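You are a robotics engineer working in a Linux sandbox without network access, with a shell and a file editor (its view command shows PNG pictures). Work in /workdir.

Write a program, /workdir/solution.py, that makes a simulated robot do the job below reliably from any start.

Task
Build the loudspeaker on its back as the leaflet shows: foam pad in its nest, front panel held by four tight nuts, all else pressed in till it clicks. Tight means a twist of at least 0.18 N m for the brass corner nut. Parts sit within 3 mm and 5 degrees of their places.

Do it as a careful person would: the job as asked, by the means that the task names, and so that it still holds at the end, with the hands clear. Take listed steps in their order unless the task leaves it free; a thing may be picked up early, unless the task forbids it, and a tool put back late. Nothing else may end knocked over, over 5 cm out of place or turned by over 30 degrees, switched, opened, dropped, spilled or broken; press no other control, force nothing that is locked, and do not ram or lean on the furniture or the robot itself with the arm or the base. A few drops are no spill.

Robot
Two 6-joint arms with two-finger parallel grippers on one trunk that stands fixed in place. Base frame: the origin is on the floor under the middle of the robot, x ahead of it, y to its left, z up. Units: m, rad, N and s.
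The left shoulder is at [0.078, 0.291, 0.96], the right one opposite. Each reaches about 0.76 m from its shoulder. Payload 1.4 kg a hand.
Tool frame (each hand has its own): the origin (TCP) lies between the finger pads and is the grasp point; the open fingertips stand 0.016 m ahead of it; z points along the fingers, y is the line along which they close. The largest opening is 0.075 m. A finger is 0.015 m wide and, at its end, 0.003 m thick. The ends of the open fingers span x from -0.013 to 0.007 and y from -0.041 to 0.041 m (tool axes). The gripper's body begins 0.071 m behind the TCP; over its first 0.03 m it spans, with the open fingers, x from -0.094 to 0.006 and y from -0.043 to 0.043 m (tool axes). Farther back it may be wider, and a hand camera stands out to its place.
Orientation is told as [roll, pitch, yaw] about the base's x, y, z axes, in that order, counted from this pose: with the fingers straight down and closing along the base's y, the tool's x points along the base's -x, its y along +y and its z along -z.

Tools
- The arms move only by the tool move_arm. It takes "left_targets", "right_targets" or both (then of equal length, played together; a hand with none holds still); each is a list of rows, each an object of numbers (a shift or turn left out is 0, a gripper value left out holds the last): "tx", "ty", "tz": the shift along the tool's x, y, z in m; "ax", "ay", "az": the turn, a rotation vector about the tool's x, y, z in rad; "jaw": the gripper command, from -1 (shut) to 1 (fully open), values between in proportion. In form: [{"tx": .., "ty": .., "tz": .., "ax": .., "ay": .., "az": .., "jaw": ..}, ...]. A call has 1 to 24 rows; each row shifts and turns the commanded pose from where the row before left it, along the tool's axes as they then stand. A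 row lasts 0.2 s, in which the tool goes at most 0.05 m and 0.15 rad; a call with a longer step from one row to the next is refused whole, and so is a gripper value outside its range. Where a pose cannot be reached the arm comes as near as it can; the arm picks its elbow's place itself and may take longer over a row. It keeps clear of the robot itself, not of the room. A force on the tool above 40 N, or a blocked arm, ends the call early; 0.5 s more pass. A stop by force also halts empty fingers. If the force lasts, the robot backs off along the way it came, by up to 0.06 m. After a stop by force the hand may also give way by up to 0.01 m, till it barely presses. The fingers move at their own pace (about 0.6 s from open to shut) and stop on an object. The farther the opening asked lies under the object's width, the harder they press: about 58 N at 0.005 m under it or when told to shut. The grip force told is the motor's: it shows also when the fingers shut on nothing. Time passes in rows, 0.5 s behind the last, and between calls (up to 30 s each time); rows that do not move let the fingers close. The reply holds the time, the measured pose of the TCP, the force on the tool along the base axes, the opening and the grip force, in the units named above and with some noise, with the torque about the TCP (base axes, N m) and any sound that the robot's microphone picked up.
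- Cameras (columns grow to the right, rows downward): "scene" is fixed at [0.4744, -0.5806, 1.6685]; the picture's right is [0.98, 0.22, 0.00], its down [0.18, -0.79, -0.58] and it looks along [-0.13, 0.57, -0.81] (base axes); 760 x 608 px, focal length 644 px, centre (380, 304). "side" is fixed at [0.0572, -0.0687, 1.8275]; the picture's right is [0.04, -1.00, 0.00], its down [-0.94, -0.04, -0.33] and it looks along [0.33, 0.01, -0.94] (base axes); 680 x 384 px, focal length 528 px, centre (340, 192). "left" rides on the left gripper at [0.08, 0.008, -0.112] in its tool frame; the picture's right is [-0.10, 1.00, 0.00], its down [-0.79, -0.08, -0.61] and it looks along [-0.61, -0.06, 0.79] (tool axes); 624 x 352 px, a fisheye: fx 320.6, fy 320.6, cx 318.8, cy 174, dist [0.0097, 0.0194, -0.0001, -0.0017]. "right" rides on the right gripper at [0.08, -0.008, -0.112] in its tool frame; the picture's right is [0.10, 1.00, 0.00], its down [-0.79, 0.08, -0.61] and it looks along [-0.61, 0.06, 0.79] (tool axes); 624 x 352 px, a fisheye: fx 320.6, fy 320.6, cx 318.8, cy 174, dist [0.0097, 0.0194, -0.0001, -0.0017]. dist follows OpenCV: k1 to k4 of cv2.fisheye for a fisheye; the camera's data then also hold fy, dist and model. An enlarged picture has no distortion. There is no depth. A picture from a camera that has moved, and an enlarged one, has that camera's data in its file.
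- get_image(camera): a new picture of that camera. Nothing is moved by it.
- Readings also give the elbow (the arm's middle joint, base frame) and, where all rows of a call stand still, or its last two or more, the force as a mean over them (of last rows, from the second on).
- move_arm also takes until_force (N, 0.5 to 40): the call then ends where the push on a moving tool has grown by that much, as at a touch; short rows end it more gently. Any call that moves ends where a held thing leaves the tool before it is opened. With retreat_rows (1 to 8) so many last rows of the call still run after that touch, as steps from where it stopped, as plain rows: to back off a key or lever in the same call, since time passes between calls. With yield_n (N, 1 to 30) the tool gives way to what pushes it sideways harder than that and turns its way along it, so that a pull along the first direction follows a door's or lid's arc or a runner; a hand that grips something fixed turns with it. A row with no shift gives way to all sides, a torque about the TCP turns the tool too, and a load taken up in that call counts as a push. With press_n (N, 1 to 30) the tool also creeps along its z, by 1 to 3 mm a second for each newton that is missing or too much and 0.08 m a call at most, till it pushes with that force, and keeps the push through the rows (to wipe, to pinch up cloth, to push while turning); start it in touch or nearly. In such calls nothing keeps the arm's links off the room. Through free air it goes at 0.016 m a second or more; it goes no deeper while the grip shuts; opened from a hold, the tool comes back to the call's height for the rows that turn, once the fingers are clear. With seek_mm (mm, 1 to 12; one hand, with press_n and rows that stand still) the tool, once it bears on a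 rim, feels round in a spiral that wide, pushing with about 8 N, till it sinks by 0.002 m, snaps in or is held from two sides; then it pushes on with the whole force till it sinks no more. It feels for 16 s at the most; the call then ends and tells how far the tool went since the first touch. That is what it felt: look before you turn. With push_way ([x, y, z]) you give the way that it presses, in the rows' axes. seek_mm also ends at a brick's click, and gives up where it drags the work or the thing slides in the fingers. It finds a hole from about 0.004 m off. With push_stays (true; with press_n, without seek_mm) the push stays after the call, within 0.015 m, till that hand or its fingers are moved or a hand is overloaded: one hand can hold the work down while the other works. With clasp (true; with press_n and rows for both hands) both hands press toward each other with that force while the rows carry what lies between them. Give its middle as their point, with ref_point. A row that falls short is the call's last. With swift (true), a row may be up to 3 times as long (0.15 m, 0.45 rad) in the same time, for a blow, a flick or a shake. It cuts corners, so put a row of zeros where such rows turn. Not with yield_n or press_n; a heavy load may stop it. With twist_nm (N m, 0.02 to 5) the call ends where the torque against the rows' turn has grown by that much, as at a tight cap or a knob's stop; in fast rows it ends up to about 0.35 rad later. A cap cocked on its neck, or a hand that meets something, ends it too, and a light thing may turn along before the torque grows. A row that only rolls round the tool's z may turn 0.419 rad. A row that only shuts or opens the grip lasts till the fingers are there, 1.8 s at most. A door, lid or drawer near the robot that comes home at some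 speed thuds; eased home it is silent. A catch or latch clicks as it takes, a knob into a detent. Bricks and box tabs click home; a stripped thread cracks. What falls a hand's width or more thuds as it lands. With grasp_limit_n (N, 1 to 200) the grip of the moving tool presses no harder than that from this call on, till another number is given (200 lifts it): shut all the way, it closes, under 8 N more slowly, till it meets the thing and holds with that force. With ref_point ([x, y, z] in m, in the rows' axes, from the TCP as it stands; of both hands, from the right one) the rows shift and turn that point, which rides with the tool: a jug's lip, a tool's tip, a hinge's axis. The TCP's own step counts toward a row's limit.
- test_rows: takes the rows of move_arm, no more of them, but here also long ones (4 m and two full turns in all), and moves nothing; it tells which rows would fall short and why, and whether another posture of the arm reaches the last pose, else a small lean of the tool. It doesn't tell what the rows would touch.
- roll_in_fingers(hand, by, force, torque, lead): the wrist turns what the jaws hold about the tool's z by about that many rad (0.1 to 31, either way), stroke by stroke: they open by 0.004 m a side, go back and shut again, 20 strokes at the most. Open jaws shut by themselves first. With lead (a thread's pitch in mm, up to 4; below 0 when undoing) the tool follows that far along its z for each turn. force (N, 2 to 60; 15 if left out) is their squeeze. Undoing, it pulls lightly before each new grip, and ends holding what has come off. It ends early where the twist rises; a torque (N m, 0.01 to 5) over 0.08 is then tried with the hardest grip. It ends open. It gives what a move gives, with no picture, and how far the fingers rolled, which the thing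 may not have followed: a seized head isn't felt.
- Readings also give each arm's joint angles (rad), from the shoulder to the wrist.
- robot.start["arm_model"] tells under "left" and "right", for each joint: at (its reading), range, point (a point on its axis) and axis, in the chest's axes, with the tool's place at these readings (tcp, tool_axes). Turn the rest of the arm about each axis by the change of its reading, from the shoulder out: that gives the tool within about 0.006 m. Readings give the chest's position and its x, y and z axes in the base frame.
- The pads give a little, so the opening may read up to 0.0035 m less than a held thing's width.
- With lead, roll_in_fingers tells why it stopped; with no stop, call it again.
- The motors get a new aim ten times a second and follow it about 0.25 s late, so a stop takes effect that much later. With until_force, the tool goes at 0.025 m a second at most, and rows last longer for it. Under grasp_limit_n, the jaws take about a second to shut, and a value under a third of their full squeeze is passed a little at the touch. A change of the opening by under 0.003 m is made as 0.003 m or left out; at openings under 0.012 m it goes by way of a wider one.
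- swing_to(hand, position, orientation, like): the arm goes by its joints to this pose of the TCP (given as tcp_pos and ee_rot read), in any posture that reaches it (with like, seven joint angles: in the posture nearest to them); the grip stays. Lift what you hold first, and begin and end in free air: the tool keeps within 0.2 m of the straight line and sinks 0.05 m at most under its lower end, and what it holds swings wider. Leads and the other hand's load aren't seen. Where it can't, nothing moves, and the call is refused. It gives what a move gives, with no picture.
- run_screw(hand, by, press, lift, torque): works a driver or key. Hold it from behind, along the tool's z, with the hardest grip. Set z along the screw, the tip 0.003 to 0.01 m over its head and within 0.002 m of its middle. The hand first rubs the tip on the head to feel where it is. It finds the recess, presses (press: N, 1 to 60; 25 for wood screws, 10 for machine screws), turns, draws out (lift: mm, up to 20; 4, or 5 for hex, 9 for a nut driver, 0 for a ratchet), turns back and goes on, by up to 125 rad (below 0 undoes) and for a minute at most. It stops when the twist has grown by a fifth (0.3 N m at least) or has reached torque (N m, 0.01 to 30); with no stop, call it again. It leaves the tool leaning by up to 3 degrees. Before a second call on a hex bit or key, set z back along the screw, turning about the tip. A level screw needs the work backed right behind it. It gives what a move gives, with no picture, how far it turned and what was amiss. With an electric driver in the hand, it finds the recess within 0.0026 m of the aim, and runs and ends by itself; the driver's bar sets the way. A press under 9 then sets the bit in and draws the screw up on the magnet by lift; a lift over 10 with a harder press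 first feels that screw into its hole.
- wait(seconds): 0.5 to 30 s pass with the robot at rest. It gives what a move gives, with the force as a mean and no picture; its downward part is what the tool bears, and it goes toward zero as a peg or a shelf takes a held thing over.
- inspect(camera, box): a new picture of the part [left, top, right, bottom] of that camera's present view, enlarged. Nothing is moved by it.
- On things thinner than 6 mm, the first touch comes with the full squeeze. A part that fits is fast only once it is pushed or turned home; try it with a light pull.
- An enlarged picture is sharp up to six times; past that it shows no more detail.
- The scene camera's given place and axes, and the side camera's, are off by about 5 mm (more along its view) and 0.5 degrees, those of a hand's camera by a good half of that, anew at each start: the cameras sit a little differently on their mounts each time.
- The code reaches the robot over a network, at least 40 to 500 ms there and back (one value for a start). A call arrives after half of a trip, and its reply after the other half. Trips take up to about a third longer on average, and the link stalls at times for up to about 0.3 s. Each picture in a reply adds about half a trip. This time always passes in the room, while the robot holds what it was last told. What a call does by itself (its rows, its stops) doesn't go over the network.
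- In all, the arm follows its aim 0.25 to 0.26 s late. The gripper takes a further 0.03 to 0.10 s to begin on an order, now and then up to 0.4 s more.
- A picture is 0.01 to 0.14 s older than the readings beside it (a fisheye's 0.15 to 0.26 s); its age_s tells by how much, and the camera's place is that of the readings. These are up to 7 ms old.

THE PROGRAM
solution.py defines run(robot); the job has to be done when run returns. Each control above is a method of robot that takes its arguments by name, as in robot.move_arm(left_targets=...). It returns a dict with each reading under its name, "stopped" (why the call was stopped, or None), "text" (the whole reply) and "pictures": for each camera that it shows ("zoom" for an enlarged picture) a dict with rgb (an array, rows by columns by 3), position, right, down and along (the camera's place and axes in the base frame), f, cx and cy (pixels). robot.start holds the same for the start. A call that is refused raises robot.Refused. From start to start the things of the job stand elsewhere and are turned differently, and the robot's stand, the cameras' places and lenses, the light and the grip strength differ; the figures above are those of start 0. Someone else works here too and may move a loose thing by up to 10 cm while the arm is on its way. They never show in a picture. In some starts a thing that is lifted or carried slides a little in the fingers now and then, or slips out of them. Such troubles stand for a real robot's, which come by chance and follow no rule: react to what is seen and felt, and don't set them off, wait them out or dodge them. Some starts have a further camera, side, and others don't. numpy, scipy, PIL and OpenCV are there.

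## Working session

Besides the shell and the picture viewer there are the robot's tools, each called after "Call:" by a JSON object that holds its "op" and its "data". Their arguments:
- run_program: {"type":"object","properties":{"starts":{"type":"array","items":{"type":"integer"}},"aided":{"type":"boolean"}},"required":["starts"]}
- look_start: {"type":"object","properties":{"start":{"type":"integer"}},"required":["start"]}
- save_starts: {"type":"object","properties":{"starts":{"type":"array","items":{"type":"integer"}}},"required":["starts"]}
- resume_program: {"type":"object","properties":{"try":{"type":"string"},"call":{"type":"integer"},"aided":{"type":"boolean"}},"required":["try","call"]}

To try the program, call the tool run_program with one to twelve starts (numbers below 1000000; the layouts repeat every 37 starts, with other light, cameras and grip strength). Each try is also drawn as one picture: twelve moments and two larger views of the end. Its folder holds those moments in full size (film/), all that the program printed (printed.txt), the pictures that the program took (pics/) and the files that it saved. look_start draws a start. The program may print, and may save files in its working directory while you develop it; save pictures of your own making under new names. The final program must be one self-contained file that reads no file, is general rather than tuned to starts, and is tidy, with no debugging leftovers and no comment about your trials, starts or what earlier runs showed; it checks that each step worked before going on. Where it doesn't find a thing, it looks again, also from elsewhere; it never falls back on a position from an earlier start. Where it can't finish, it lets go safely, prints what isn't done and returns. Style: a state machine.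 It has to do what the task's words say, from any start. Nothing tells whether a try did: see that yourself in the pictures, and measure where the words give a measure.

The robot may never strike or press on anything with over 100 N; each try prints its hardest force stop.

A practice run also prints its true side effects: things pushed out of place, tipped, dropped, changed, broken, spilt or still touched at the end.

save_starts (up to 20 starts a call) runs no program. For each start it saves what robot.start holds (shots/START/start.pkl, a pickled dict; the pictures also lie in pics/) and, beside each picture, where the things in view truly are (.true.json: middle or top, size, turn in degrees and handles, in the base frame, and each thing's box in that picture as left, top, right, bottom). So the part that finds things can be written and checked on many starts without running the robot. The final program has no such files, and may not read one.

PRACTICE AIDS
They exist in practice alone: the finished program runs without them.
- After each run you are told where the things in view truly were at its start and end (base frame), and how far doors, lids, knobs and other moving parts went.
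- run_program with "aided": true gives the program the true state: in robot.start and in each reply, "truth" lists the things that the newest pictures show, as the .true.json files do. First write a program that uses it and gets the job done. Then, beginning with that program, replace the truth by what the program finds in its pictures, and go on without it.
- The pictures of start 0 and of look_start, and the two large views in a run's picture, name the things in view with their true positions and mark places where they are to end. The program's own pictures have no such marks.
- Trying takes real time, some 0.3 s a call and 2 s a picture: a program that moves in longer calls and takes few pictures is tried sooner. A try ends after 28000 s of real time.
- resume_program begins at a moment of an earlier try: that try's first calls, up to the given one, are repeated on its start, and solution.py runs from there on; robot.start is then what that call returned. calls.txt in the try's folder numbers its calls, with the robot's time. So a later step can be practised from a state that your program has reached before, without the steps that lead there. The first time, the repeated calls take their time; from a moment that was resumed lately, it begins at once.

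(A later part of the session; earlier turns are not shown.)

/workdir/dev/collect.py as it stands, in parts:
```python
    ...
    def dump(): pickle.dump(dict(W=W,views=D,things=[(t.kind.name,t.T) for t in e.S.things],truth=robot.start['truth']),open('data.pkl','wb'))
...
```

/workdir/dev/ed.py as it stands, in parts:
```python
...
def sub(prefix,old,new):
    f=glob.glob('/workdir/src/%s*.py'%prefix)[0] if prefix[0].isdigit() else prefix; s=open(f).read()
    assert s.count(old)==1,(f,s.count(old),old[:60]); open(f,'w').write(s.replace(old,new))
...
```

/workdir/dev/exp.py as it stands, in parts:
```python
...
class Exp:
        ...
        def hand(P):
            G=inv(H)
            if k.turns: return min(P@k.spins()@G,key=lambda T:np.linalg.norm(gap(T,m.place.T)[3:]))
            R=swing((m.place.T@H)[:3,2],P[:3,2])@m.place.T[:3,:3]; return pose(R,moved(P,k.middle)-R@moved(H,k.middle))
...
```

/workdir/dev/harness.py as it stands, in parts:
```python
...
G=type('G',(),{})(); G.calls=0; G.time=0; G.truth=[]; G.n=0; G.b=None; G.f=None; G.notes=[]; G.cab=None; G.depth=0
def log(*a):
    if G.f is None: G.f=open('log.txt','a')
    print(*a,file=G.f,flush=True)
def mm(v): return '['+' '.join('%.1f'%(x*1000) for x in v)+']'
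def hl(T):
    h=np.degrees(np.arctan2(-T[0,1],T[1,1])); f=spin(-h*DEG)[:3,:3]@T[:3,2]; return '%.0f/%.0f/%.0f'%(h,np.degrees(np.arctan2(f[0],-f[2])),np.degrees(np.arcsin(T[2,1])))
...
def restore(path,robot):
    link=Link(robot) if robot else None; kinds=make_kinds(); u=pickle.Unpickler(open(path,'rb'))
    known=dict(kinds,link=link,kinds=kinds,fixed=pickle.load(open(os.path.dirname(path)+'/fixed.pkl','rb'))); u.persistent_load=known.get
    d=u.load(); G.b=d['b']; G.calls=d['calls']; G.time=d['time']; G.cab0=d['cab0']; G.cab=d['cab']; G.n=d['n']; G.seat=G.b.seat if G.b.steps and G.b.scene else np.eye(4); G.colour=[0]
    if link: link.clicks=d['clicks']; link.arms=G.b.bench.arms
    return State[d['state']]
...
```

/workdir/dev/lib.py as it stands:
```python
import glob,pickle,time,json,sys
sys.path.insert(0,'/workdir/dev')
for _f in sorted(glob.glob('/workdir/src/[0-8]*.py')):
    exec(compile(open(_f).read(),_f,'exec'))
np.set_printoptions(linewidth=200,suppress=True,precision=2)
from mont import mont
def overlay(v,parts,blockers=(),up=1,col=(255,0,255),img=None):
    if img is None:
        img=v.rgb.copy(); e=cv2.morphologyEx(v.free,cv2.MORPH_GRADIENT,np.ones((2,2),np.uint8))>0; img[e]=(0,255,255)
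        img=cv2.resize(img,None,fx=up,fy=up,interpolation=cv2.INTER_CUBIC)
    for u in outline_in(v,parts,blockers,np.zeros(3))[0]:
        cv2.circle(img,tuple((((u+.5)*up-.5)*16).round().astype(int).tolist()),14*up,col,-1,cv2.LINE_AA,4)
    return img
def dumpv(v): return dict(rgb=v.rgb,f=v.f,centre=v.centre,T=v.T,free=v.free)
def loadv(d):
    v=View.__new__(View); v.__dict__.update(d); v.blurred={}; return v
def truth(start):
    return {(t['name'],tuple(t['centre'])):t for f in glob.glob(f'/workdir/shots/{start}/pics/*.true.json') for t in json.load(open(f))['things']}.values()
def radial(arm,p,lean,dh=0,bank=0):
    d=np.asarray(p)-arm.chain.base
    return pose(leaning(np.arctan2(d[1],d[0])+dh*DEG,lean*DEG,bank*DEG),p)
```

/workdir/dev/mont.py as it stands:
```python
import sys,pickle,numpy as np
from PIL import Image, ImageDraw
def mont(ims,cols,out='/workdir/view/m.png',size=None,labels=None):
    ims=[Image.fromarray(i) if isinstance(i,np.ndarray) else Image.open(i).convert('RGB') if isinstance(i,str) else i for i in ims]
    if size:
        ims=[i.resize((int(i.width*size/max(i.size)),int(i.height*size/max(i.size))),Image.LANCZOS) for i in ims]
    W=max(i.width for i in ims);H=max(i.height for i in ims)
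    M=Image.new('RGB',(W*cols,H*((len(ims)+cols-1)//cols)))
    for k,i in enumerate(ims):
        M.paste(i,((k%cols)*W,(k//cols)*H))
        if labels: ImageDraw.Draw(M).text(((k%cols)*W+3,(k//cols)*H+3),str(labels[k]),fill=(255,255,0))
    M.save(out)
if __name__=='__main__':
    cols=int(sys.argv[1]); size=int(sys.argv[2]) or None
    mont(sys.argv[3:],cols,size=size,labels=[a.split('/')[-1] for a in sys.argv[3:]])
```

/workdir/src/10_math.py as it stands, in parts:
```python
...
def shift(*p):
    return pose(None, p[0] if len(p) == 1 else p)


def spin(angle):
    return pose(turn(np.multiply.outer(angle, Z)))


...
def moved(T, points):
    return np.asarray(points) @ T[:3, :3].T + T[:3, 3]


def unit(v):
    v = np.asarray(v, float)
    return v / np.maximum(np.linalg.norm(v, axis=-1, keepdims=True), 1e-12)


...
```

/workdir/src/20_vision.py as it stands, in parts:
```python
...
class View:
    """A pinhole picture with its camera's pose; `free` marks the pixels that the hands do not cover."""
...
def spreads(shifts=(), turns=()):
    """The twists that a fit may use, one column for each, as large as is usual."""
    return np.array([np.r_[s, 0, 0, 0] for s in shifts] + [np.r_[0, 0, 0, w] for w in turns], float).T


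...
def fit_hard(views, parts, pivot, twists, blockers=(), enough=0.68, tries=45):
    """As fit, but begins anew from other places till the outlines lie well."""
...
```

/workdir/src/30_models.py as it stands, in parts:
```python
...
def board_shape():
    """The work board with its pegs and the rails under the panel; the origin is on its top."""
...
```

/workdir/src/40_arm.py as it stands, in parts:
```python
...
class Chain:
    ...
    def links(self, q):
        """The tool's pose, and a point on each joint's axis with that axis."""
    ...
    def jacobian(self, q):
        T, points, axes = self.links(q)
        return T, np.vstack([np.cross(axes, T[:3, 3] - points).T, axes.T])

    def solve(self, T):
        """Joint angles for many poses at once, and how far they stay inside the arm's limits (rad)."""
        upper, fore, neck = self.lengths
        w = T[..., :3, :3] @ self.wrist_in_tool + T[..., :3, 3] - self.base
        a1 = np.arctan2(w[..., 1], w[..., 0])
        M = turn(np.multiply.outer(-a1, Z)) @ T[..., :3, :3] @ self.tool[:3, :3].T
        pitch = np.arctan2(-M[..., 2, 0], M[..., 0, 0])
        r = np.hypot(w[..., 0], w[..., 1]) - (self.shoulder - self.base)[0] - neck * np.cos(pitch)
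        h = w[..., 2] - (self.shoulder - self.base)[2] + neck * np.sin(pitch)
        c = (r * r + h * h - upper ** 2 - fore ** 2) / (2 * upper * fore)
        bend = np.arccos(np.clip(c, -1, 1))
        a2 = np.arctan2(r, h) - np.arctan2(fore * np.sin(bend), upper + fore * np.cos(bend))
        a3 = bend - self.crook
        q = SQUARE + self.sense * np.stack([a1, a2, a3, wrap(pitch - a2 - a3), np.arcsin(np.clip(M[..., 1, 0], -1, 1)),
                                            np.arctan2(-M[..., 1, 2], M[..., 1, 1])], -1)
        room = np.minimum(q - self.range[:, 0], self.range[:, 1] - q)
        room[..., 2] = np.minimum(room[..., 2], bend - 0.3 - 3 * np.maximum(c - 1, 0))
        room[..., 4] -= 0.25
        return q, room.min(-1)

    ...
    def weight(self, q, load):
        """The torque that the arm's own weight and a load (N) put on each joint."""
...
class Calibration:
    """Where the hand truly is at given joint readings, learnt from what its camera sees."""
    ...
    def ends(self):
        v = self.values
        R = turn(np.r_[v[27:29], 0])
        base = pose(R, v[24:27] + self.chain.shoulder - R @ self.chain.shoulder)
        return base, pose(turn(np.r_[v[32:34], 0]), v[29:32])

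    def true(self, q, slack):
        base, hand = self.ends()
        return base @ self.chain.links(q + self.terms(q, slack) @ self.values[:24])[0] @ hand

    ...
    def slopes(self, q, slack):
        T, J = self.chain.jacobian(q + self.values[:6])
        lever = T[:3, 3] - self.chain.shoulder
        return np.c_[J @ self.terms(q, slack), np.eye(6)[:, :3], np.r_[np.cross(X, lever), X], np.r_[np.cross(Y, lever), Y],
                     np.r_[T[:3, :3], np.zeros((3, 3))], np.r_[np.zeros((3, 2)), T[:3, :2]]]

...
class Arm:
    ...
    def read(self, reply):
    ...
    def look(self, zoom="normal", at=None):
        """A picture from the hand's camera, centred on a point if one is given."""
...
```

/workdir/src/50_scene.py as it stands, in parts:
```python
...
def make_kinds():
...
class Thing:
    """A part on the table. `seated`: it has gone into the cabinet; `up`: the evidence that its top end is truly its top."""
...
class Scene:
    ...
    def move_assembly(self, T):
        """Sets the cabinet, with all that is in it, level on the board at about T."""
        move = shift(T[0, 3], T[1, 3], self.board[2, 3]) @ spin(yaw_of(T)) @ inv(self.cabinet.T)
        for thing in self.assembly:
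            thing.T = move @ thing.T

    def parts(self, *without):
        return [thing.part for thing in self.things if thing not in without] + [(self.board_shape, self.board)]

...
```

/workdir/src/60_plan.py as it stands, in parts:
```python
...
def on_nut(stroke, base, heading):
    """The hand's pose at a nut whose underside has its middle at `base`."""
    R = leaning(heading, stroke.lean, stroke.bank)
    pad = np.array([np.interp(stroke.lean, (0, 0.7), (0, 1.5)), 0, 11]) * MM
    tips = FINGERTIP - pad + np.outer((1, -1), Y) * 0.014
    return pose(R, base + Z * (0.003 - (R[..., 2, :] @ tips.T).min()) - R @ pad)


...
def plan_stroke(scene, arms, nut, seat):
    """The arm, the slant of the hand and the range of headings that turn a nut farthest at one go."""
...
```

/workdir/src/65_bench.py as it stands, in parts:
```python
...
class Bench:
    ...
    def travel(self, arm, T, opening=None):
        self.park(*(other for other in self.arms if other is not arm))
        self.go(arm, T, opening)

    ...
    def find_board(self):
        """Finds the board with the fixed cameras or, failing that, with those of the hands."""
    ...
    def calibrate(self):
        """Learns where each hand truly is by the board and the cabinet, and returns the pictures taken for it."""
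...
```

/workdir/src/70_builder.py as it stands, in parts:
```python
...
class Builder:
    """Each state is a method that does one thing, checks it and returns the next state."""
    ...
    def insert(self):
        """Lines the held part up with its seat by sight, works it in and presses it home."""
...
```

```bash
cd /workdir
cat > solution.py <<'EOF'
import sys,os; sys.path.insert(0,'/workdir/dev')
import harness
from harness import *
def run(robot):
    G.stop=lambda *a:False; G.b=b=Builder(robot); G.cab=[t for t in robot.start['truth'] if 'cabinet' in t['name']][0]; G.cab0=G.cab['centre']; G.colour=[0]; G.state='X'
    bench=b.bench; bench.find_board(); bench.calibrate(); sc=bench.scene; out=[]
    nut=Thing(bench.kinds['nut'],np.eye(4)); marks=sc.parts()
    for arm in bench.arms:
        for x,y in STUDS:
            seat=sc.cabinet.T@shift(np.array([x,y,FACE+15])*MM)
            try: k=plan_stroke(sc,[arm],nut,seat)
            except Trouble: continue
            for h in (k.first,k.middle,k.last):
                try: bench.travel(arm,on_nut(k,seat[:3,3],h),0.06)
                except Trouble as e: log('fail',e); continue
                r=bench.link('wait',seconds=.5); arm.read(r)
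                view=arm.look('wide'); hand=arm.calibration.true(arm.q,arm.way)
                f=fit_hard([view],marks,hand[:3,3],spreads(np.eye(3)*.006,np.eye(3)*.015),(),.6,9)
                T=inv(f.move)@hand; log('obs',arm.side,x,y,hl(arm.T),arm.q.round(2),'dq',mm(np.array(r[arm.side+'_joint angles'])[JOINTS]-arm.q),'%.2f/%d'%(f.score,f.count),mm(gap(hand,T)),'lag',mm(arm.aim-arm.q))
                out.append((arm.side,arm.q,arm.way,T,f.information,f.score,f.count))
    pickle.dump((out,[(a.calibration.seen,a.calibration.values) for a in bench.arms],[a.chain for a in bench.arms]),open('obs.pkl','wb'))
    print(G.time)
EOF
```

```text
(no output)
```

Call:
{"op": "run_program", "data": {"starts": [13,7,0], "aided": true}}

```text
start 13: the program ran to its end; ended at 286 s after 152 calls; force stops 0; side effects: none; picture: runs/038_start13/film.png
truly, at the start (base frame, m): yellow foam pad middle [0.501, 0.319, 0.784], turned -90.0 degrees; cream front panel middle [0.426, 0.172, 0.789], turned -90.0 degrees; green crossover board middle [0.277, 0.331, 0.785], turned 135.0 degrees; blue capacitor middle [0.488, 0.368, 0.779], turned 177.0 degrees; brass corner nut middle [0.305, -0.102, 0.776], turned 32.0 degrees; brass corner nut middle [0.321, -0.194, 0.776], turned -90.0 degrees; brass corner nut middle [0.321, -0.252, 0.776], turned -90.0 degrees; brass corner nut middle [0.321, -0.31, 0.776], turned -90.0 degrees; woofer middle [0.506, -0.166, 0.803], turned -90.0 degrees; silver trim ring middle [0.506, -0.306, 0.775], turned -90.0 degrees; tweeter middle [0.282, -0.398, 0.781], turned -27.0 degrees; grey port tube middle [0.508, -0.399, 0.78], turned -90.0 degrees; grey port tube middle [0.418, -0.416, 0.773], turned -129.0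 degrees; speaker cabinet middle [0.426, -0.006, 0.823], turned -90.0 degrees; speaker work board middle [0.426, -0.006, 0.773], turned -90.0 degrees; loudspeaker leaflet middle [0.678, -0.1, 0.893], turned -90.0 degrees
truly, at the end (base frame, m): yellow foam pad middle [0.501, 0.319, 0.784], turned -90.0 degrees; cream front panel middle [0.426, 0.172, 0.789], turned -90.0 degrees; green crossover board middle [0.277, 0.331, 0.785], turned 135.0 degrees; blue capacitor middle [0.488, 0.368, 0.779], turned 177.0 degrees; brass corner nut middle [0.305, -0.102, 0.776], turned 32.0 degrees; brass corner nut middle [0.321, -0.194, 0.776], turned -90.0 degrees; brass corner nut middle [0.321, -0.252, 0.776], turned -90.0 degrees; brass corner nut middle [0.321, -0.31, 0.776], turned -90.0 degrees; woofer middle [0.506, -0.166, 0.803], turned -90.0 degrees; silver trim ring middle [0.506, -0.306, 0.775], turned -90.0 degrees; tweeter middle [0.282, -0.398, 0.781], turned -27.0 degrees; grey port tube middle [0.508, -0.399, 0.78], turned -90.0 degrees; grey port tube middle [0.418, -0.416, 0.773], turned -129.0 degrees; speaker cabinet middle [0.426, -0.006, 0.823], turned -90.0 degrees; speaker work board middle [0.426, -0.006, 0.773], turned -90.0 degrees; loudspeaker leaflet middle [0.678, -0.1, 0.893], turned -90.0 degrees
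truly, parts that move: lighter trigger slides from 0 (shut) to 3 (open) mm: -0 at the start, -0 to -0 on the way, -0 at the end
285.8

start 7: the program ran to its end; ended at 285 s after 142 calls; force stops 0; side effects: none; picture: runs/038_start7/film.png
truly, at the start (base frame, m): yellow foam pad middle [0.495, 0.252, 0.784], turned 155.0 degrees; cream front panel middle [0.426, 0.072, 0.789], turned -90.0 degrees; green crossover board middle [0.308, 0.266, 0.785], turned 139.0 degrees; blue capacitor middle [0.397, 0.221, 0.779], turned 168.0 degrees; brass corner nut middle [0.321, -0.236, 0.776], turned -90.0 degrees; brass corner nut middle [0.321, -0.294, 0.776], turned -90.0 degrees; brass corner nut middle [0.321, -0.352, 0.776], turned -90.0 degrees; brass corner nut middle [0.321, -0.41, 0.776], turned -90.0 degrees; woofer middle [0.506, -0.266, 0.803], turned -90.0 degrees; silver trim ring middle [0.506, -0.406, 0.775], turned -90.0 degrees; tweeter middle [0.398, -0.246, 0.786], turned -90.0 degrees; grey port tube middle [0.514, -0.48, 0.785], turned -19.0 degrees; grey port tube middle [0.395, -0.461, 0.785], turned 3.0 degrees; speaker cabinet middle [0.426, -0.106, 0.823], turned -90.0 degrees; speaker work board middle [0.426, -0.106, 0.773], turned -90.0 degrees; loudspeaker leaflet middle [0.688, -0.185, 0.893], turned -89.0 degrees
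truly, at the end (base frame, m): yellow foam pad middle [0.495, 0.252, 0.784], turned 155.0 degrees; cream front panel middle [0.426, 0.072, 0.789], turned -90.0 degrees; green crossover board middle [0.308, 0.266, 0.785], turned 139.0 degrees; blue capacitor middle [0.397, 0.221, 0.779], turned 168.0 degrees; brass corner nut middle [0.321, -0.236, 0.776], turned -90.0 degrees; brass corner nut middle [0.321, -0.294, 0.776], turned -90.0 degrees; brass corner nut middle [0.321, -0.352, 0.776], turned -90.0 degrees; brass corner nut middle [0.321, -0.41, 0.776], turned -90.0 degrees; woofer middle [0.506, -0.266, 0.803], turned -90.0 degrees; silver trim ring middle [0.506, -0.406, 0.775], turned -90.0 degrees; tweeter middle [0.398, -0.246, 0.786], turned -90.0 degrees; grey port tube middle [0.514, -0.48, 0.785], turned -19.0 degrees; grey port tube middle [0.395, -0.461, 0.785], turned 3.0 degrees; speaker cabinet middle [0.426, -0.106, 0.823], turned -90.0 degrees; speaker work board middle [0.426, -0.106, 0.773], turned -90.0 degrees; brown carton front bottom flap middle [0.426, -0.047, 0.543], turned to 0.0 degrees (shut 90.0, open 0.0)
truly, parts that move: lighter trigger slides from 0 (shut) to 3 (open) mm: -0 at the start, -0 to -0 on the way, -0 at the end; brown carton front bottom flap turns from 90 (shut) to 0 (open) degrees: 0 at the start, 0 to 0 on the way, 0 at the end
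284.5

start 0: the program ran to its end; ended at 219 s after 138 calls; force stops 0; side effects: none; picture: runs/038_start0/film.png
truly, at the start (base frame, m): yellow foam pad middle [0.551, 0.369, 0.784], turned -90.0 degrees; cream front panel middle [0.476, 0.222, 0.789], turned -90.0 degrees; green crossover board middle [0.337, 0.389, 0.785], turned -90.0 degrees; blue capacitor middle [0.326, 0.311, 0.779], turned 12.0 degrees; brass corner nut middle [0.371, -0.086, 0.776], turned -90.0 degrees; brass corner nut middle [0.344, -0.112, 0.776], turned -170.0 degrees; brass corner nut middle [0.371, -0.202, 0.776], turned -90.0 degrees; brass corner nut middle [0.371, -0.26, 0.776], turned -90.0 degrees; woofer middle [0.556, -0.116, 0.803], turned -90.0 degrees; silver trim ring middle [0.556, -0.256, 0.775], turned -90.0 degrees; tweeter middle [0.375, -0.319, 0.786], turned -124.0 degrees; grey port tube middle [0.424, -0.206, 0.785], turned -145.0 degrees; grey port tube middle [0.431, -0.047, 0.785], turned 86.0 degrees; speaker cabinet middle [0.476, 0.044, 0.823], turned -90.0 degrees; speaker work board middle [0.476, 0.044, 0.773], turned -90.0 degrees
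truly, at the end (base frame, m): yellow foam pad middle [0.551, 0.369, 0.784], turned -90.0 degrees; cream front panel middle [0.476, 0.222, 0.789], turned -90.0 degrees; green crossover board middle [0.337, 0.389, 0.785], turned -90.0 degrees; blue capacitor middle [0.326, 0.311, 0.779], turned 12.0 degrees; brass corner nut middle [0.371, -0.086, 0.776], turned -90.0 degrees; brass corner nut middle [0.344, -0.112, 0.776], turned -170.0 degrees; brass corner nut middle [0.371, -0.202, 0.776], turned -90.0 degrees; brass corner nut middle [0.371, -0.26, 0.776], turned -90.0 degrees; woofer middle [0.556, -0.116, 0.803], turned -90.0 degrees; silver trim ring middle [0.556, -0.256, 0.775], turned -90.0 degrees; tweeter middle [0.375, -0.319, 0.786], turned -124.0 degrees; grey port tube middle [0.424, -0.206, 0.785], turned -145.0 degrees; grey port tube middle [0.431, -0.047, 0.785], turned 86.0 degrees; speaker cabinet middle [0.476, 0.044, 0.823], turned -90.0 degrees; speaker work board middle [0.476, 0.044, 0.773], turned -90.0 degrees; loudspeaker leaflet middle [0.73, -0.038, 0.893], turned -90.0 degrees
truly, parts that move: lighter trigger slides from 0 (shut) to 3 (open) mm: -0 at the start, -0 to -0 on the way, -0 at the end
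218.7
```

```bash
cd /workdir; grep "^obs\|^fail" runs/038_start13/log.txt | sed -e 's/ lag.*//' -e 's/  */ /g' -e 's/dq \[[^]]*\]//' | cut -c5-130 | head -24; grep "^obs" runs/038_start13/log.txt | sed -e 's/.*dq \(\[[^]]*\]\).*/\1/' | head -6 | tr '\n' ' '
```

```text
left 97 57 41/34/-0 [0.64 0.95 0.78 1.22 2.14 1.24]  0.73/266 [0.1 0.1 -0.2 0.5 4.8 1.7]
left 97 57 -30/34/0 [ 0.51 0.59 1.48 0.42 1.54 -0.09]  0.72/241 [0.2 -0.0 -1.1 -2.4 0.7 -1.2]
left 97 57 -103/35/1 [ 0.38 0.98 0.69 1.29 0.95 -1.46]  0.72/377 [-5.0 4.4 -3.0 -3.0 1.5 13.7]
left 97 -57 13/44/1 [0.82 1. 0.79 0.84 2.21 0.81]  0.75/197 [0.2 0.3 -1.4 -1.5 1.5 2.6]
left 97 -57 -40/45/-0 [ 0.68 0.7 1.37 0.23 1.53 -0.09]  0.66/130 [0.3 -0.9 -0.4 -1.9 0.1 1.2]
left 97 -57 -93/45/1 [ 0.54 0.99 0.75 0.88 0.88 -1. ]  0.77/186 [-2.8 -0.5 -3.2 -5.2 3.9 3.1]
left -97 -57 53/5/0 [0.9 0.69 1.2 1.21 1.64 1.74]  0.71/330 [-0.2 -0.1 0.6 0.3 2.9 0.1]
left -97 -57 -52/6/-0 [ 0.95 0.82 0.95 1.2 1.54 -0.03]  0.73/261 [-0.4 0.8 0.3 -1.4 -3.7 2.7]
left -97 -57 -157/5/-1 [ 1.02 0.7 1.17 1.23 1.46 -1.81]  0.79/141 [1.0 0.7 1.0 -4.4 -2.6 3.8]
left -97 57 63/0/0 [0.66 0.33 1.76 1. 1.55 1.68]  0.78/396 [0.6 0.4 0.7 0.6 6.9 -0.2]
left -97 57 -41/-0/-0 [ 0.77 0.53 1.47 1.09 1.54 -0.04]  0.77/389 [-0.3 0.6 -0.3 1.2 -6.0 0.8]
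left -97 57 -147/-0/0 [ 0.89 0.34 1.73 1.01 1.55 -1.75]  0.73/252 [0.1 1.6 0.3 -11.2 7.2 0.2]
right 97 57 91/44/1 [ 0.53 1.02 0.75 0.9 0.92 -0.88]  0.75/231 [-1.8 4.2 -0.6 3.4 5.9 4.9]
right 97 57 38/44/-0 [0.66 0.7 1.37 0.27 1.59 0.02]  0.75/190 [2.5 2.5 1.7 3.4 -1.0 -1.4]
right 97 57 -15/45/1 [0.8 0.99 0.78 0.87 2.25 0.91]  0.79/193 [2.6 -1.3 0.8 2.1 -2.8 -2.6]
right 97 -57 96/30/1 [ 0.4 0.97 0.76 1.23 1.09 -1.22]  0.73/405 [-1.6 2.1 0.3 0.9 -1.2 -0.4]
right 97 -57 28/30/0 [0.49 0.65 1.32 0.62 1.59 0.01]  0.72/235 [1.2 0.5 -0.1 1.1 1.2 -1.9]
right 97 -57 -39/30/0 [0.58 0.93 0.77 1.23 2.08 1.23]  0.73/133 [1.1 -1.7 0.0 -3.3 5.0 -4.6]
right -97 -57 148/0/0 [ 0.86 0.32 1.79 1.01 1.58 -1.73]  0.69/177 [0.4 0.4 0.0 0.0 4.3 0.5]
right -97 -57 44/-0/-0 [ 0.75 0.51 1.49 1.11 1.59 -0. ]  0.76/241 [-0.4 1.2 -0.4 1.1 -4.3 0.9]
right -97 -57 -61/0/-0 [0.62 0.32 1.77 1.02 1.59 1.7 ]  0.74/238 [-0.4 0.2 -0.4 2.3 3.9 -0.7]
right -97 57 160/-0/-0 [ 1.03 0.63 1.3 1.17 1.59 -1.75]  0.88/279 [-0.0 0.0 0.4 3.6 3.0 -0.7]
right -97 57 55/1/0 [ 0.94 0.91 0.81 1.38 1.59 -0.01]  0.79/391 [0.5 1.2 0.1 2.4 -1.0 1.4]
right -97 57 -50/-0/-0 [0.84 0.65 1.28 1.18 1.59 1.72]  0.77/380 [-0.7 -0.4 -0.4 0.5 -1.2 0.2]
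[-0.3 -1.4 0.4 -0.3 -0.7 0.7] [-1.2 -1.0 2.4 -2.1 0.3 0.5] [-0.9 -0.7 -1.1 0.6 -0.9 -0.8] [-0.2 -1.8 4.8 -3.0 -1.1 -0.7] [0.2 -1.3 2.4 -0.4 1.8 1.8] [-0.5 0.6 0.6 -0.7 1.2 -0.6] 
```

```bash
cd /workdir/dev; export OMP_NUM_THREADS=1 OPENBLAS_NUM_THREADS=1; cat > cal2.py <<'EOF'
from lib import *
import sys
def extra(c,q,slack,names):
    T,J=c.chain.jacobian(q+c.values[:6]); _,P,A=c.chain.links(q+c.values[:6]); cols=[]; tq=c.chain.weight(q,0)
    def tw(axis,p): return np.r_[np.cross(axis,T[:3,3]-p),axis]
    for n in names:
        if n=='roll': cols+=[tw(unit(P[2]-P[1]),P[1])*.02]
        if n=='len': cols+=[np.r_[unit(P[i+1]-P[i]),0,0,0]*.002 for i in (1,2,3)]+[np.r_[np.cross(A[1],Z),0,0,0]*.002,np.r_[A[1],0,0,0]*.002]
        if n=='scale': cols+=[J[:,i]*(q[i]-SQUARE[i])*.01 for i in range(6)]
        if n=='sin': cols+=[J[:,i]*f(q[i])*.01 for i in range(6) for f in (np.sin,np.cos)]
        if n=='sin2': cols+=[J[:,i]*f(2*q[i])*.005 for i in range(6) for f in (np.sin,np.cos)]
        if n=='play5': cols+=[J[:,4]*np.tanh(tq[4]/.03)*.012]
        if n=='play6': cols+=[J[:,5]*np.tanh(tq[5]/.01)*.012,J[:,5]*tq[5]*.01]
        if n=='tool': cols+=[np.r_[0,0,0,T[:3,k]]*.03 for k in (0,1)]+[np.r_[T[:3,k],0,0,0]*.015 for k in range(3)]
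        if n=='base': cols+=[np.r_[np.eye(3)[k],0,0,0]*.03 for k in range(3)]+[tw(a,P[1])*.03 for a in (X,Y)]
        if n=='skew': cols+=[tw(unit(np.cross(A[i],A[i+1] if i not in(1,2) else Z)),P[i+1])*.01 for i in range(5)]
    return np.array(cols).T if cols else np.zeros((6,0))
def fitall(c,obs,names,test=()):
    c.values=CAL_USUAL.copy(); n=extra(c,obs[0][0],obs[0][1],names).shape[1]; x=np.zeros(n)
    for _ in range(5):
        H=np.diag(np.r_[CAL_SPREAD**-2.,np.ones(n)]); g=H@np.r_[CAL_USUAL-c.values,-x]
        for q,s,T,W in obs:
            E=extra(c,q,s,names); A=np.c_[c.slopes(q,s),E]; e=gap(c.true(q,s),T)-E@x
            H=H+A.T@W@A; g=g+A.T@W@e
        d=np.linalg.solve(H,g); c.values=c.values+d[:34]; x=x+d[34:]
    res=lambda o:np.array([gap(c.true(q,s),T)-extra(c,q,s,names)@x for q,s,T,W in o])
    return res(obs),res(test) if len(test) else None,x
data=[]
for st in (13,7,0):
    out,cals,chains=pickle.load(open('/workdir/runs/038_start%d/obs.pkl'%st,'rb'))
    for side,(seen,v),ch in zip(('left','right'),cals,chains):
        new=[(q,w,T,np.linalg.inv(np.linalg.inv(I+np.eye(6))+np.diag([3e-4]*3+[1.2e-3]*3)**2)) for s,q,w,T,I,sc,n in out if s==side and sc>.6]
        data.append((Calibration(ch),seen,new))
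if __name__=='__main__':
  for names in [(),('roll',),('len',),('scale',),('sin',),('sin2',),('play5',),('play6',),('tool',),('base',),('skew',),('tool','base'),('roll','len','skew')]:
    r=[fitall(c,seen+new,names)[0] for c,seen,new in data]; p=[fitall(c,seen,names,new)[1] for c,seen,new in data]
    f=lambda r:' '.join('%.2f/%.1f'%(np.sqrt((x[:,:3]**2).sum(1).mean())*1e3,np.sqrt((x[:,3:]**2).sum(1).mean())*1e3) for x in r)
    print('%-16s'%','.join(names),f(r),'| pred max',' '.join('%.1f'%(np.linalg.norm(x[:,:3],axis=1).max()*1e3) for x in p))
EOF
python3 cal2.py
```

```text
                 1.48/5.0 1.12/3.4 3.56/7.9 1.18/4.3 1.30/3.6 1.21/4.2 | pred max 7.3 4.7 14.6 5.3 5.4 3.3
roll             1.48/5.0 1.12/3.4 3.52/8.7 1.13/4.2 1.28/3.5 1.20/4.4 | pred max 7.3 4.0 15.0 5.3 5.4 3.3
len              1.40/4.5 1.10/3.4 2.76/6.4 0.98/4.1 1.29/3.5 1.22/4.1 | pred max 7.3 4.6 14.4 5.3 5.6 3.3
scale            1.43/4.6 1.08/3.3 3.08/8.2 1.00/4.2 1.28/3.6 1.11/3.8 | pred max 7.1 4.4 14.0 5.3 5.5 3.1
sin              1.41/4.6 1.07/3.3 2.80/9.3 0.84/4.5 1.27/3.5 1.09/3.4 | pred max 7.2 4.0 13.9 4.9 5.8 3.1
sin2             1.42/4.7 1.08/3.4 2.75/9.2 0.82/4.5 1.28/3.5 1.09/3.4 | pred max 7.1 3.5 13.9 4.6 5.7 2.9
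play5            1.48/5.0 1.13/3.4 3.57/8.3 1.18/4.3 1.30/3.6 1.21/4.2 | pred max 7.3 4.6 14.9 5.6 5.2 3.3
play6            1.47/5.0 1.12/3.4 3.55/7.9 1.18/4.3 1.30/3.6 1.21/4.2 | pred max 7.3 4.7 14.6 5.3 5.4 3.3
tool             1.47/4.9 1.12/3.4 3.56/7.9 1.18/4.3 1.30/3.6 1.21/4.3 | pred max 7.3 5.0 14.6 5.3 5.4 3.3
base             1.46/5.0 1.12/3.4 3.52/7.9 1.18/4.3 1.30/3.6 1.22/4.2 | pred max 7.3 4.7 14.6 5.4 5.4 3.3
skew             1.43/5.0 1.11/3.4 3.35/8.6 1.11/4.1 1.28/3.4 1.20/3.9 | pred max 8.3 4.3 16.0 4.6 5.1 3.1
tool,base        1.46/5.0 1.13/3.4 3.52/7.9 1.19/4.3 1.30/3.6 1.22/4.3 | pred max 7.3 5.0 14.6 5.5 5.4 3.3
roll,len,skew    1.37/4.6 1.09/3.4 2.39/6.8 0.89/3.8 1.23/3.2 1.17/4.0 | pred max 8.4 3.7 15.8 4.8 5.2 3.2
```

```bash
cd /workdir/dev; export OMP_NUM_THREADS=1 OPENBLAS_NUM_THREADS=1; python3 - <<'EOF'
s=open('cal2.py').read()
s=s.replace("        if n=='skew'","        if n=='tcp': cols+=[np.r_[J[:3,i],0,0,0]*.05 for i in (3,4,5)]\n        if n=='skew'")
open('cal2.py','w').write(s)
EOF
cat > t8.py <<'EOF'
from cal2 import *
for names in [('tcp',),('tcp','roll')]:
  for c,seen,new in data:
    r,_,x=fitall(c,seen+new,names); print(names,'%.2f/%.1f'%(np.sqrt((r[:,:3]**2).sum(1).mean())*1e3,np.sqrt((r[:,3:]**2).sum(1).mean())*1e3),(c.values[:6]*1e3).round(),(x[:3]*50).round(),(c.values[24:27]*1e3).round())
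c,seen,new=data[2]
for q,s,T,W in sorted(seen+new,key=lambda o:o[0][2]): print(q.round(2),(gap(c.chain.links(q)[0],T)*1e3).round().astype(int))
EOF
python3 t8.py | sed 's/  */ /g'
```

```text
('tcp',) 1.37/4.5 [ 9. 10. 19. 57. 14. 89.] [ 8. 10. -13.] [35. -4. -2.]
('tcp',) 1.10/3.4 [-12. 7. -9. 33. -24. -18.] [ 2. 5. -11.] [23. -6. -1.]
('tcp',) 3.39/7.2 [ 26. 15. 8. 128. 25. -3.] [20. 11. 12.] [20. 2. -1.]
('tcp',) 1.16/4.1 [-15. -10. 24. -83. -18. 6.] [-3. -4. 5.] [-25. 1. 16.]
('tcp',) 1.28/3.6 [ 0. -6. 14. -1. -46. 21.] [1. 3. 5.] [ 19. 7. -13.]
('tcp',) 1.16/4.2 [-7. 4. 20. 4. 3. 8.] [ 6. 6. 13.] [ 15. 4. -11.]
('tcp', 'roll') 1.37/4.5 [ 9. 10. 19. 57. 14. 89.] [ 8. 10. -13.] [35. -4. -2.]
('tcp', 'roll') 1.09/3.5 [-11. 6. -9. 33. -25. -18.] [ 2. 5. -11.] [23. -6. -1.]
('tcp', 'roll') 3.34/8.3 [ 36. 17. 11. 126. 19. -2.] [21. 11. 11.] [20. 3. 1.]
('tcp', 'roll') 1.12/4.1 [-17. -11. 25. -83. -17. 6.] [-3. -3. 5.] [-25. 1. 16.]
('tcp', 'roll') 1.25/3.5 [ 1. -6. 14. -1. -47. 21.] [1. 3. 5.] [ 19. 7. -13.]
('tcp', 'roll') 1.15/4.4 [-8. 4. 19. 4. 4. 8.] [ 6. 6. 13.] [ 15. 4. -11.]
[1.19 0.96 0.74 1.13 2.13 1.24] [ 2 24 -3 128 22 -21]
[0.85 1.03 0.77 0.48 1.79 0.26] [-14 13 -16 112 68 -17]
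[ 0.75 1.01 0.77 0.48 1.28 -0.26] [-18 12 -14 103 70 -10]
[ 0.5 0.96 0.8 0.88 0.83 -1.04] [-21 10 -6 82 83 -15]
[0.84 0.95 0.82 0.87 2.24 1.02] [-10 12 -4 111 63 -24]
[ 0.95 0.89 0.86 1.03 0.98 -1.15] [ -7 22 -4 111 35 -15]
[ 0.8 0.97 0.88 0.39 1.53 -0. ] [-10 12 -18 108 72 -11]
[ 0.94 0.84 0.94 1.26 1.55 -0. ] [ 1 25 10 106 40 -21]
[0.93 0.78 0.95 1.02 1.89 0.89] [ -3 21 0 113 51 -20]
[0.91 0.52 1.15 1.07 1.79 0.5 ] [ -5 20 1 109 49 -24]
[ 0.73 0.53 1.29 1.22 1.54 -0.29] [ -2 20 11 96 60 -22]
[0.85 0.6 1.34 1.09 1.55 1.73] [ -3 17 3 109 48 -29]
[ 1.05 0.59 1.36 1.08 1.54 -1.73] [ 7 26 4 113 41 -21]
[1.08 0.59 1.42 0.39 1.56 0.04] [ 0 23 -12 122 31 -9]
[ 0.32 0.49 1.43 1.2 1.19 -1.01] [ -6 10 11 62 83 -27]
[ 0.66 0.6 1.5 0.13 1.53 -0.01] [ -4 15 -12 94 76 2]
[0.93 0.44 1.53 0.96 1.69 0.94] [ -2 22 3 112 46 -29]
[ 0.71 0.42 1.58 0.5 1.63 -0.12] [-4 17 -7 99 70 -6]
[-0.08 0.38 1.58 1.28 1.5 0.29] [ -6 -2 17 19 100 -26]
[ 0.86 0.38 1.61 1.12 1.74 -1.21] [ 3 21 10 102 57 -24]
[0.35 0.1 1.77 1.15 1.54 0.54] [ -7 9 10 63 93 -24]
```

```bash
cd /workdir/dev; export OMP_NUM_THREADS=1 OPENBLAS_NUM_THREADS=1; cat > t8.py <<'EOF'
from cal2 import *
c,seen,new=data[2]
r,p,x=fitall(c,seen,(),new)
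print((c.values*1e3).round().astype(int), len(seen))
for (q,s,T,W),e in zip(new,p):
    R=spin(-np.arctan2(*(T[:3,3]-c.chain.base)[1::-1]))[:3,:3]; J=c.chain.jacobian(q+c.values[:6])[1]
    print(q.round(2),'rad/tan/z',(np.r_[R@e[:3],R@e[3:]]*1e3).round().astype(int),'dq',(np.linalg.solve(J,e)*1e3).round().astype(int),'sd',(np.sqrt(np.diag(np.linalg.inv(W)))*1e3).round(1)[:3].max())
EOF
python3 t8.py | sed 's/  */ /g'
```

```text
[ 20 1 -9 109 18 -8 0 0 0 10 4 0 0 0 0 0 0 0 -3 -2 0 0 -1 -2 19 3 7 7 -4 3 -1 0 -1 0] 9
[0.84 0.95 0.82 0.87 2.24 1.02] rad/tan/z [-4 -4 0 -1 1 -3] dq [ 9 -19 35 -11 2 8] sd 0.6
[ 0.66 0.6 1.5 0.13 1.53 -0.01] rad/tan/z [-2 1 1 0 -3 8] dq [ -1 -11 15 -7 5 4] sd 1.0
[ 0.5 0.96 0.8 0.88 0.83 -1.04] rad/tan/z [-12 -8 -1 0 4 1] dq [ 13 -94 179 -92 6 17] sd 0.6
[0.85 1.03 0.77 0.48 1.79 0.26] rad/tan/z [-5 -7 0 -7 0 0] dq [ 11 -37 68 -29 2 12] sd 1.0
[ 0.8 0.97 0.88 0.39 1.53 -0. ] rad/tan/z [-3 -4 -1 -5 1 0] dq [ 6 -16 34 -17 1 7] sd 3.1
[ 0.75 1.01 0.77 0.48 1.28 -0.26] rad/tan/z [-9 -9 0 -1 3 0] dq [ 16 -65 123 -59 11 13] sd 3.1
[1.19 0.96 0.74 1.13 2.13 1.24] rad/tan/z [0 0 0 1 0 0] dq [1 0 0 1 2 1] sd 0.4
[1.08 0.59 1.42 0.39 1.56 0.04] rad/tan/z [ 0 1 0 1 -4 5] dq [-1 -3 6 -6 3 2] sd 0.6
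[ 0.95 0.89 0.86 1.03 0.98 -1.15] rad/tan/z [-3 -5 -1 5 1 5] dq [ 11 -25 48 -32 9 17] sd 2.0
[0.85 0.6 1.34 1.09 1.55 1.73] rad/tan/z [0 2 0 9 3 1] dq [-1 3 -6 6 10 1] sd 0.4
[ 0.94 0.84 0.94 1.26 1.55 -0. ] rad/tan/z [ 0 2 0 2 -1 1] dq [-5 0 -2 1 2 -4] sd 0.5
[ 1.05 0.59 1.36 1.08 1.54 -1.73] rad/tan/z [-1 3 1 -7 5 2] dq [-9 -3 0 7 -8 -7] sd 0.5
```

```bash
cd /workdir/dev; export OMP_NUM_THREADS=1 OPENBLAS_NUM_THREADS=1; grep "^obs left" ../runs/038_start7/log.txt | sed -e 's/ lag.*//' -e 's/  */ /g' -e 's/\] dq \[[^]]*\]//' | cut -c5-130 | head -6; cat > t8.py <<'EOF'
from cal2 import *
import json
out,cals,chains=pickle.load(open('/workdir/runs/038_start7/obs.pkl','rb'))
fs=sorted(glob.glob('/workdir/runs/038_start7/pics/*zoom.json'))[-len(out):]
line=[l for l in open('/workdir/runs/038_start7/log.txt') if 'board' in l][0]; print(line)
import re
v=[float(x) for x in re.findall(r'-?\d+\.?\d*(?:e-?\d+)?',line.replace('float64',''))]; B=shift(np.array(v[1:4])*MM)@spin(v[4]*DEG)
K=make_kinds(); parts=[(K['cabinet'].shape,B),(K['panel'].shape,B@shift(np.array(PANEL_REST)*MM)),(board_shape(),B)]
for i in (0,2,5):
    s,q,w,T,I,sc,n=out[i]; d=json.load(open(fs[i])); d['rgb']=cv2.imread(fs[i][:-4]+'png')[...,::-1].copy(); view=View(d)
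    view.T=T@inv(chains[0].links(q)[0])@view.T
    cv2.imwrite('/workdir/view/o%d.jpg'%i,overlay(view,parts,())[...,::-1])
EOF
python3 t8.py; cd ..; python3 dev/mont.py 3 480 view/o0.jpg view/o2.jpg view/o5.jpg
```

```text
left 97 57 16/45/-1 [0.84 0.95 0.82 0.87 2.24 1.02 0.79/196 [-5.6 -0.9 -0.5 0.9 0.7 -2.7]
left 97 57 -40/46/-0 [ 0.66 0.6 1.5 0.13 1.53 -0.01 0.72/197 [-0.8 2.3 1.0 -1.0 -2.3 7.2]
left 97 57 -98/45/1 [ 0.5 0.96 0.8 0.88 0.83 -1.04 0.73/303 [-14.4 0.9 -1.3 1.9 2.9 1.2]
left 97 -57 -31/44/0 [0.85 1.03 0.77 0.48 1.79 0.26 0.79/135 [-8.3 -0.5 -0.1 -4.1 4.4 -0.5]
left 97 -57 -48/45/-0 [ 0.8 0.97 0.88 0.39 1.53 -0.  0.75/137 [-4.7 -0.5 -1.1 -2.3 4.0 0.2]
left 97 -57 -66/45/0 [ 0.75 1.01 0.77 0.48 1.28 -0.26 0.69/150 [-12.5 -0.1 -0.2 0.9 2.0 0.3]
   board 0.83 (array([ 417.55, -107.05,  782.31]), np.float64(-0.5135302192490937))
```

View /workdir/view/m.png

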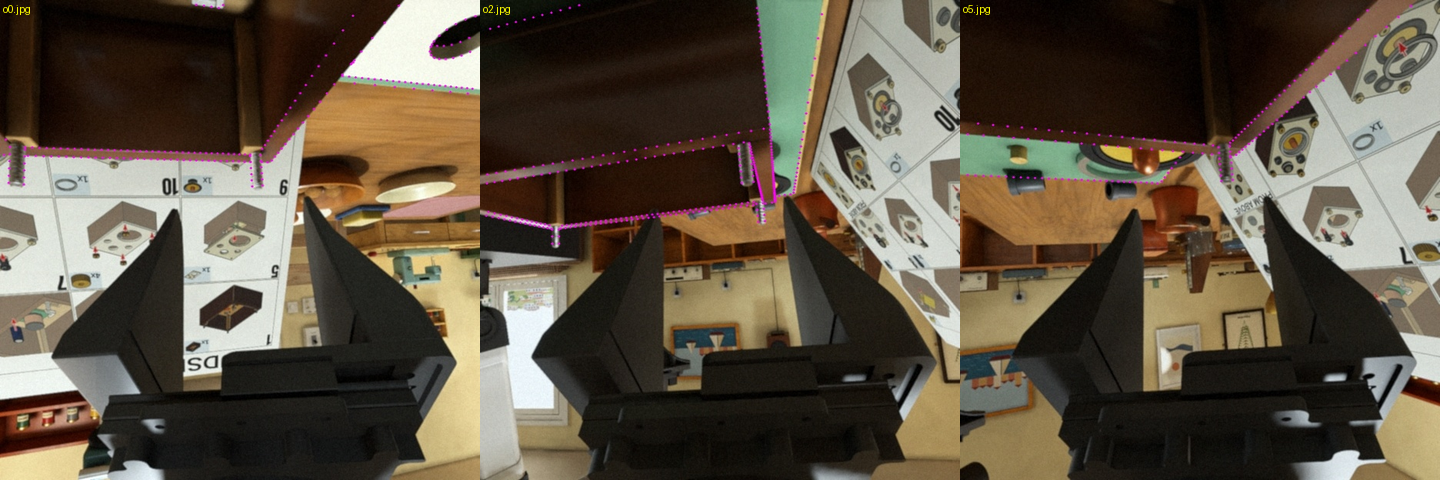

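```bash
cd /workdir/dev; export OMP_NUM_THREADS=1 OPENBLAS_NUM_THREADS=1; cat ed.py; python3 - <<'EOF'
from ed import *
sub('40',"room[..., 2] = np.minimum(room[..., 2], bend - 0.3 - 3 * np.maximum(c - 1, 0))","room[..., 2] = np.minimum(room[..., 2], (bend - 0.3) / 4 - np.maximum(c - 1, 0))")
EOF
cat > t8.py <<'EOF'
from harness import *
restore('/workdir/runs/037_start14/ck0000.pkl',None) if 0 else None
cks=sorted(glob.glob('/workdir/runs/037_start11/ck*.pkl')); restore(cks[8],None); b=G.b; sc=b.scene; arms=b.bench.arms
B=sc.board; print([t.kind.name for t in sc.assembly])
for x in (376,400,426,451,476):
    T=B.copy(); T[0,3]+=(x-526)*MM; sc.move_assembly(T); o=[]
    for i in (0,1):
        seat=sc.cabinet.T@shift(np.array([*STUDS[i],FACE])*MM); nut=Thing(sc.kinds['nut'],seat)
        d=min(np.linalg.norm((seat[:3,3]-moved(a.calibration.ends()[0],a.chain.base))[:2]) for a in arms)
        try: k=plan_stroke(sc,arms,nut,seat); o.append('d%.0f lean %.0f span %.0f'%(d*1000,k.lean/DEG,(k.first-k.last)/DEG))
        except Trouble: o.append('d%.0f none'%(d*1000))
    print(x,*o,sep=' | ')
EOF
python3 t8.py
```

```text
import glob
def sub(prefix,old,new):
    f=glob.glob('/workdir/src/%s*.py'%prefix)[0] if prefix[0].isdigit() else prefix; s=open(f).read()
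    assert s.count(old)==1,(f,s.count(old),old[:60]); open(f,'w').write(s.replace(old,new))
def between(prefix,a,b,new):
    f=glob.glob('/workdir/src/%s*.py'%prefix)[0] if prefix[0].isdigit() else prefix; s=open(f).read()
    assert s.count(a)==1,(f,s.count(a),a); i=s.index(a); j=s.index(b,i+1) if b else len(s); open(f,'w').write(s[:i]+new+s[j:])
['cabinet', 'panel']
376 | d456 lean 10 span 210 | d504 lean 35 span 95
400 | d478 lean 20 span 160 | d524 lean 35 span 120
426 | d502 lean 30 span 135 | d546 lean 40 span 110
451 | d525 lean 35 span 120 | d567 lean 45 span 100
476 | d548 lean 45 span 115 | d589 lean 45 span 80
```

```bash
cd /workdir/dev
head -c 1500 fs.py; echo; sed -n '/^class View/,/^def sampled/p' ../src/20_vision.py; cat d24.py | head -20; df -h /workdir | tail -1
```

```text
from d24 import *
K=make_kinds()
COUNT=dict(woofer=1,ring=1,foam=1,crossover=1,tweeter=1,tube=2,capacitor=1,nut=4)
mode=sys.argv[1]; ims=[];lab=[]
for s in map(int,sys.argv[2:]):
    D=data(s); W=D['W']; S=Scene(K,W); S.things=[Thing(K['cabinet'],W),Thing(K['panel'],W@shift(0,.178,.014))]; V=[]
    for cam in('scene','side'):
        if cam=='side' and 'd' not in mode or cam=='scene' and 'c' not in mode: continue
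        T=[unpack(d) for d in D['views'] if d['tag']==cam+'tile']
        if not T: continue
        f=fit(T,S.parts(),W[:3,3],spreads(np.eye(3)*.01,np.eye(3)*.01))
        if f.score>.5:
            for v in T: v.T=inv(f.move)@v.T; v.blurred={}
            V+=T
    if 'h' in mode: V+=[unpack(d) for d in D['views'] if d['tag']=='cal' and d['ok']]
    t0=time.time(); out=[]
    def pic(k,T,tag):
        p=moved(T,k.middle); bl=[t.part for t in S.things]
        for v in (best_views(V,p*[1,1,0]+[0,0,.77],bl,2)*2)[:2]:
            u=v.cut(p,k.size+.02); ims.append(cv2.resize(overlay(u,[(k.shape,T)],bl),(150,150))); lab.append('%d %s %s'%(s,k.name[:4],tag))
    for n,c in COUNT.items():
        k=K[n]; F=search(V,S,k,c,S.things); TT=[T for m,T in D['things'] if m==n]; tr=[moved(T,k.middle) for T in TT]
        e=[min(np.linalg.norm(moved(f.T,k.middle)-p) for p in tr)*1000 for f in F]
        out.append(n[:4]+' '+','.join('%.2f%s'%(f.score,'' if x<6 else '(%.0f!)'%x) for f,x in list(zip(F,e))[:c])+'/'+('%.2f'%F[c].score if len(F)>c else '-'))
        for f,x in list(zip(F
class View:
    """A pinhole picture with its camera's pose; `free` marks the pixels that the hands do not cover."""

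    def __init__(self, picture):
        self.rgb = np.asarray(picture["rgb"])
        self.f, self.centre = picture["f"], np.array([picture["cx"], picture["cy"]]) - 0.5
        u, _, vt = np.linalg.svd(np.array([picture["right"], picture["down"], picture["along"]]).T)
        self.T = pose(u @ vt, picture["position"])
        self.free = np.ones(self.rgb.shape[:2], np.uint8)
        self.blurred = {}

    @property
    def eye(self):
        return self.T[:3, 3]

    def project(self, points):
        c = (np.asarray(points) - self.eye) @ self.T[:3, :3]
        return c[..., :2] / np.maximum(c[..., 2:], 1e-4) * self.f + self.centre

    def shows(self, points, rim=4):
        pixels = self.project(points)
        inside = (pixels > rim).all(-1) & (pixels < np.array(self.free.shape[::-1]) - rim - 1).all(-1)
        inside &= (points - self.eye) @ self.T[:3, 2] > 0.02
        inside[inside] = self.free[tuple(pixels[inside].round().astype(int).T[::-1])] > 0
        return inside

    def cover(self, hulls):
        for hull in hulls:
            if ((hull - self.eye) @ self.T[:3, 2] > 0.005).all():
                corners = np.clip(self.project(hull), -9000, 9000).round().astype(np.int32)
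                cv2.fillConvexPoly(self.free, cv2.convexHull(corners), 0)

    def cut(self, middle, radius, pitch=0.0):
        """The part of the view round a point, with pixels no finer than `pitch` m there."""
        size = np.array(self.free.shape[::-1])
        pixels = self.project(middle + radius * np.vstack([around(8), Z / 2, -Z / 2]))
        low = np.clip(pixels.min(0) - 8, 0, size - 16).astype(int)
        high = np.clip(pixels.max(0) + 8, low + 16, size).astype(int)
        part, window = copy(self), np.s_[low[1]:high[1], low[0]:high[0]]
        part.rgb, part.free, part.centre, part.blurred = self.rgb[window], self.free[window], self.centre - low, {}
        scale = np.linalg.norm(middle - self.eye) / max(self.f * pitch, 1e-9)
        if scale < 1:
            part.rgb = cv2.resize(part.rgb, None, fx=scale, fy=scale, interpolation=cv2.INTER_AREA)
            part.free = cv2.resize(part.free, None, fx=scale, fy=scale, interpolation=cv2.INTER_NEAREST)
            part.f, part.centre = self.f * scale, (part.centre + 0.5) * scale - 0.5
        return part

    def level(self, k):
        if k not in self.blurred:
            self.blurred[k] = cv2.GaussianBlur(self.rgb.astype(np.float32), (0, 0), 0.8 * k)
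        return self.blurred[k]


def sampled(image, pixels, mode=cv2.INTER_LINEAR):
from lib import *
def unpack(d):
    v=View.__new__(View); v.rgb=cv2.imdecode(d['png'],cv2.IMREAD_COLOR); v.free=cv2.imdecode(d['free'],cv2.IMREAD_GRAYSCALE); v.f=d['f']; v.centre=d['centre']; v.T=d['T'].copy(); v.blurred={}; return v
def data(s): return pickle.load(open(glob.glob(f'/workdir/runs/024_start{s}/data.pkl')[0],'rb'))
/dev/vda        252G  5.3G   76G   7% /
```

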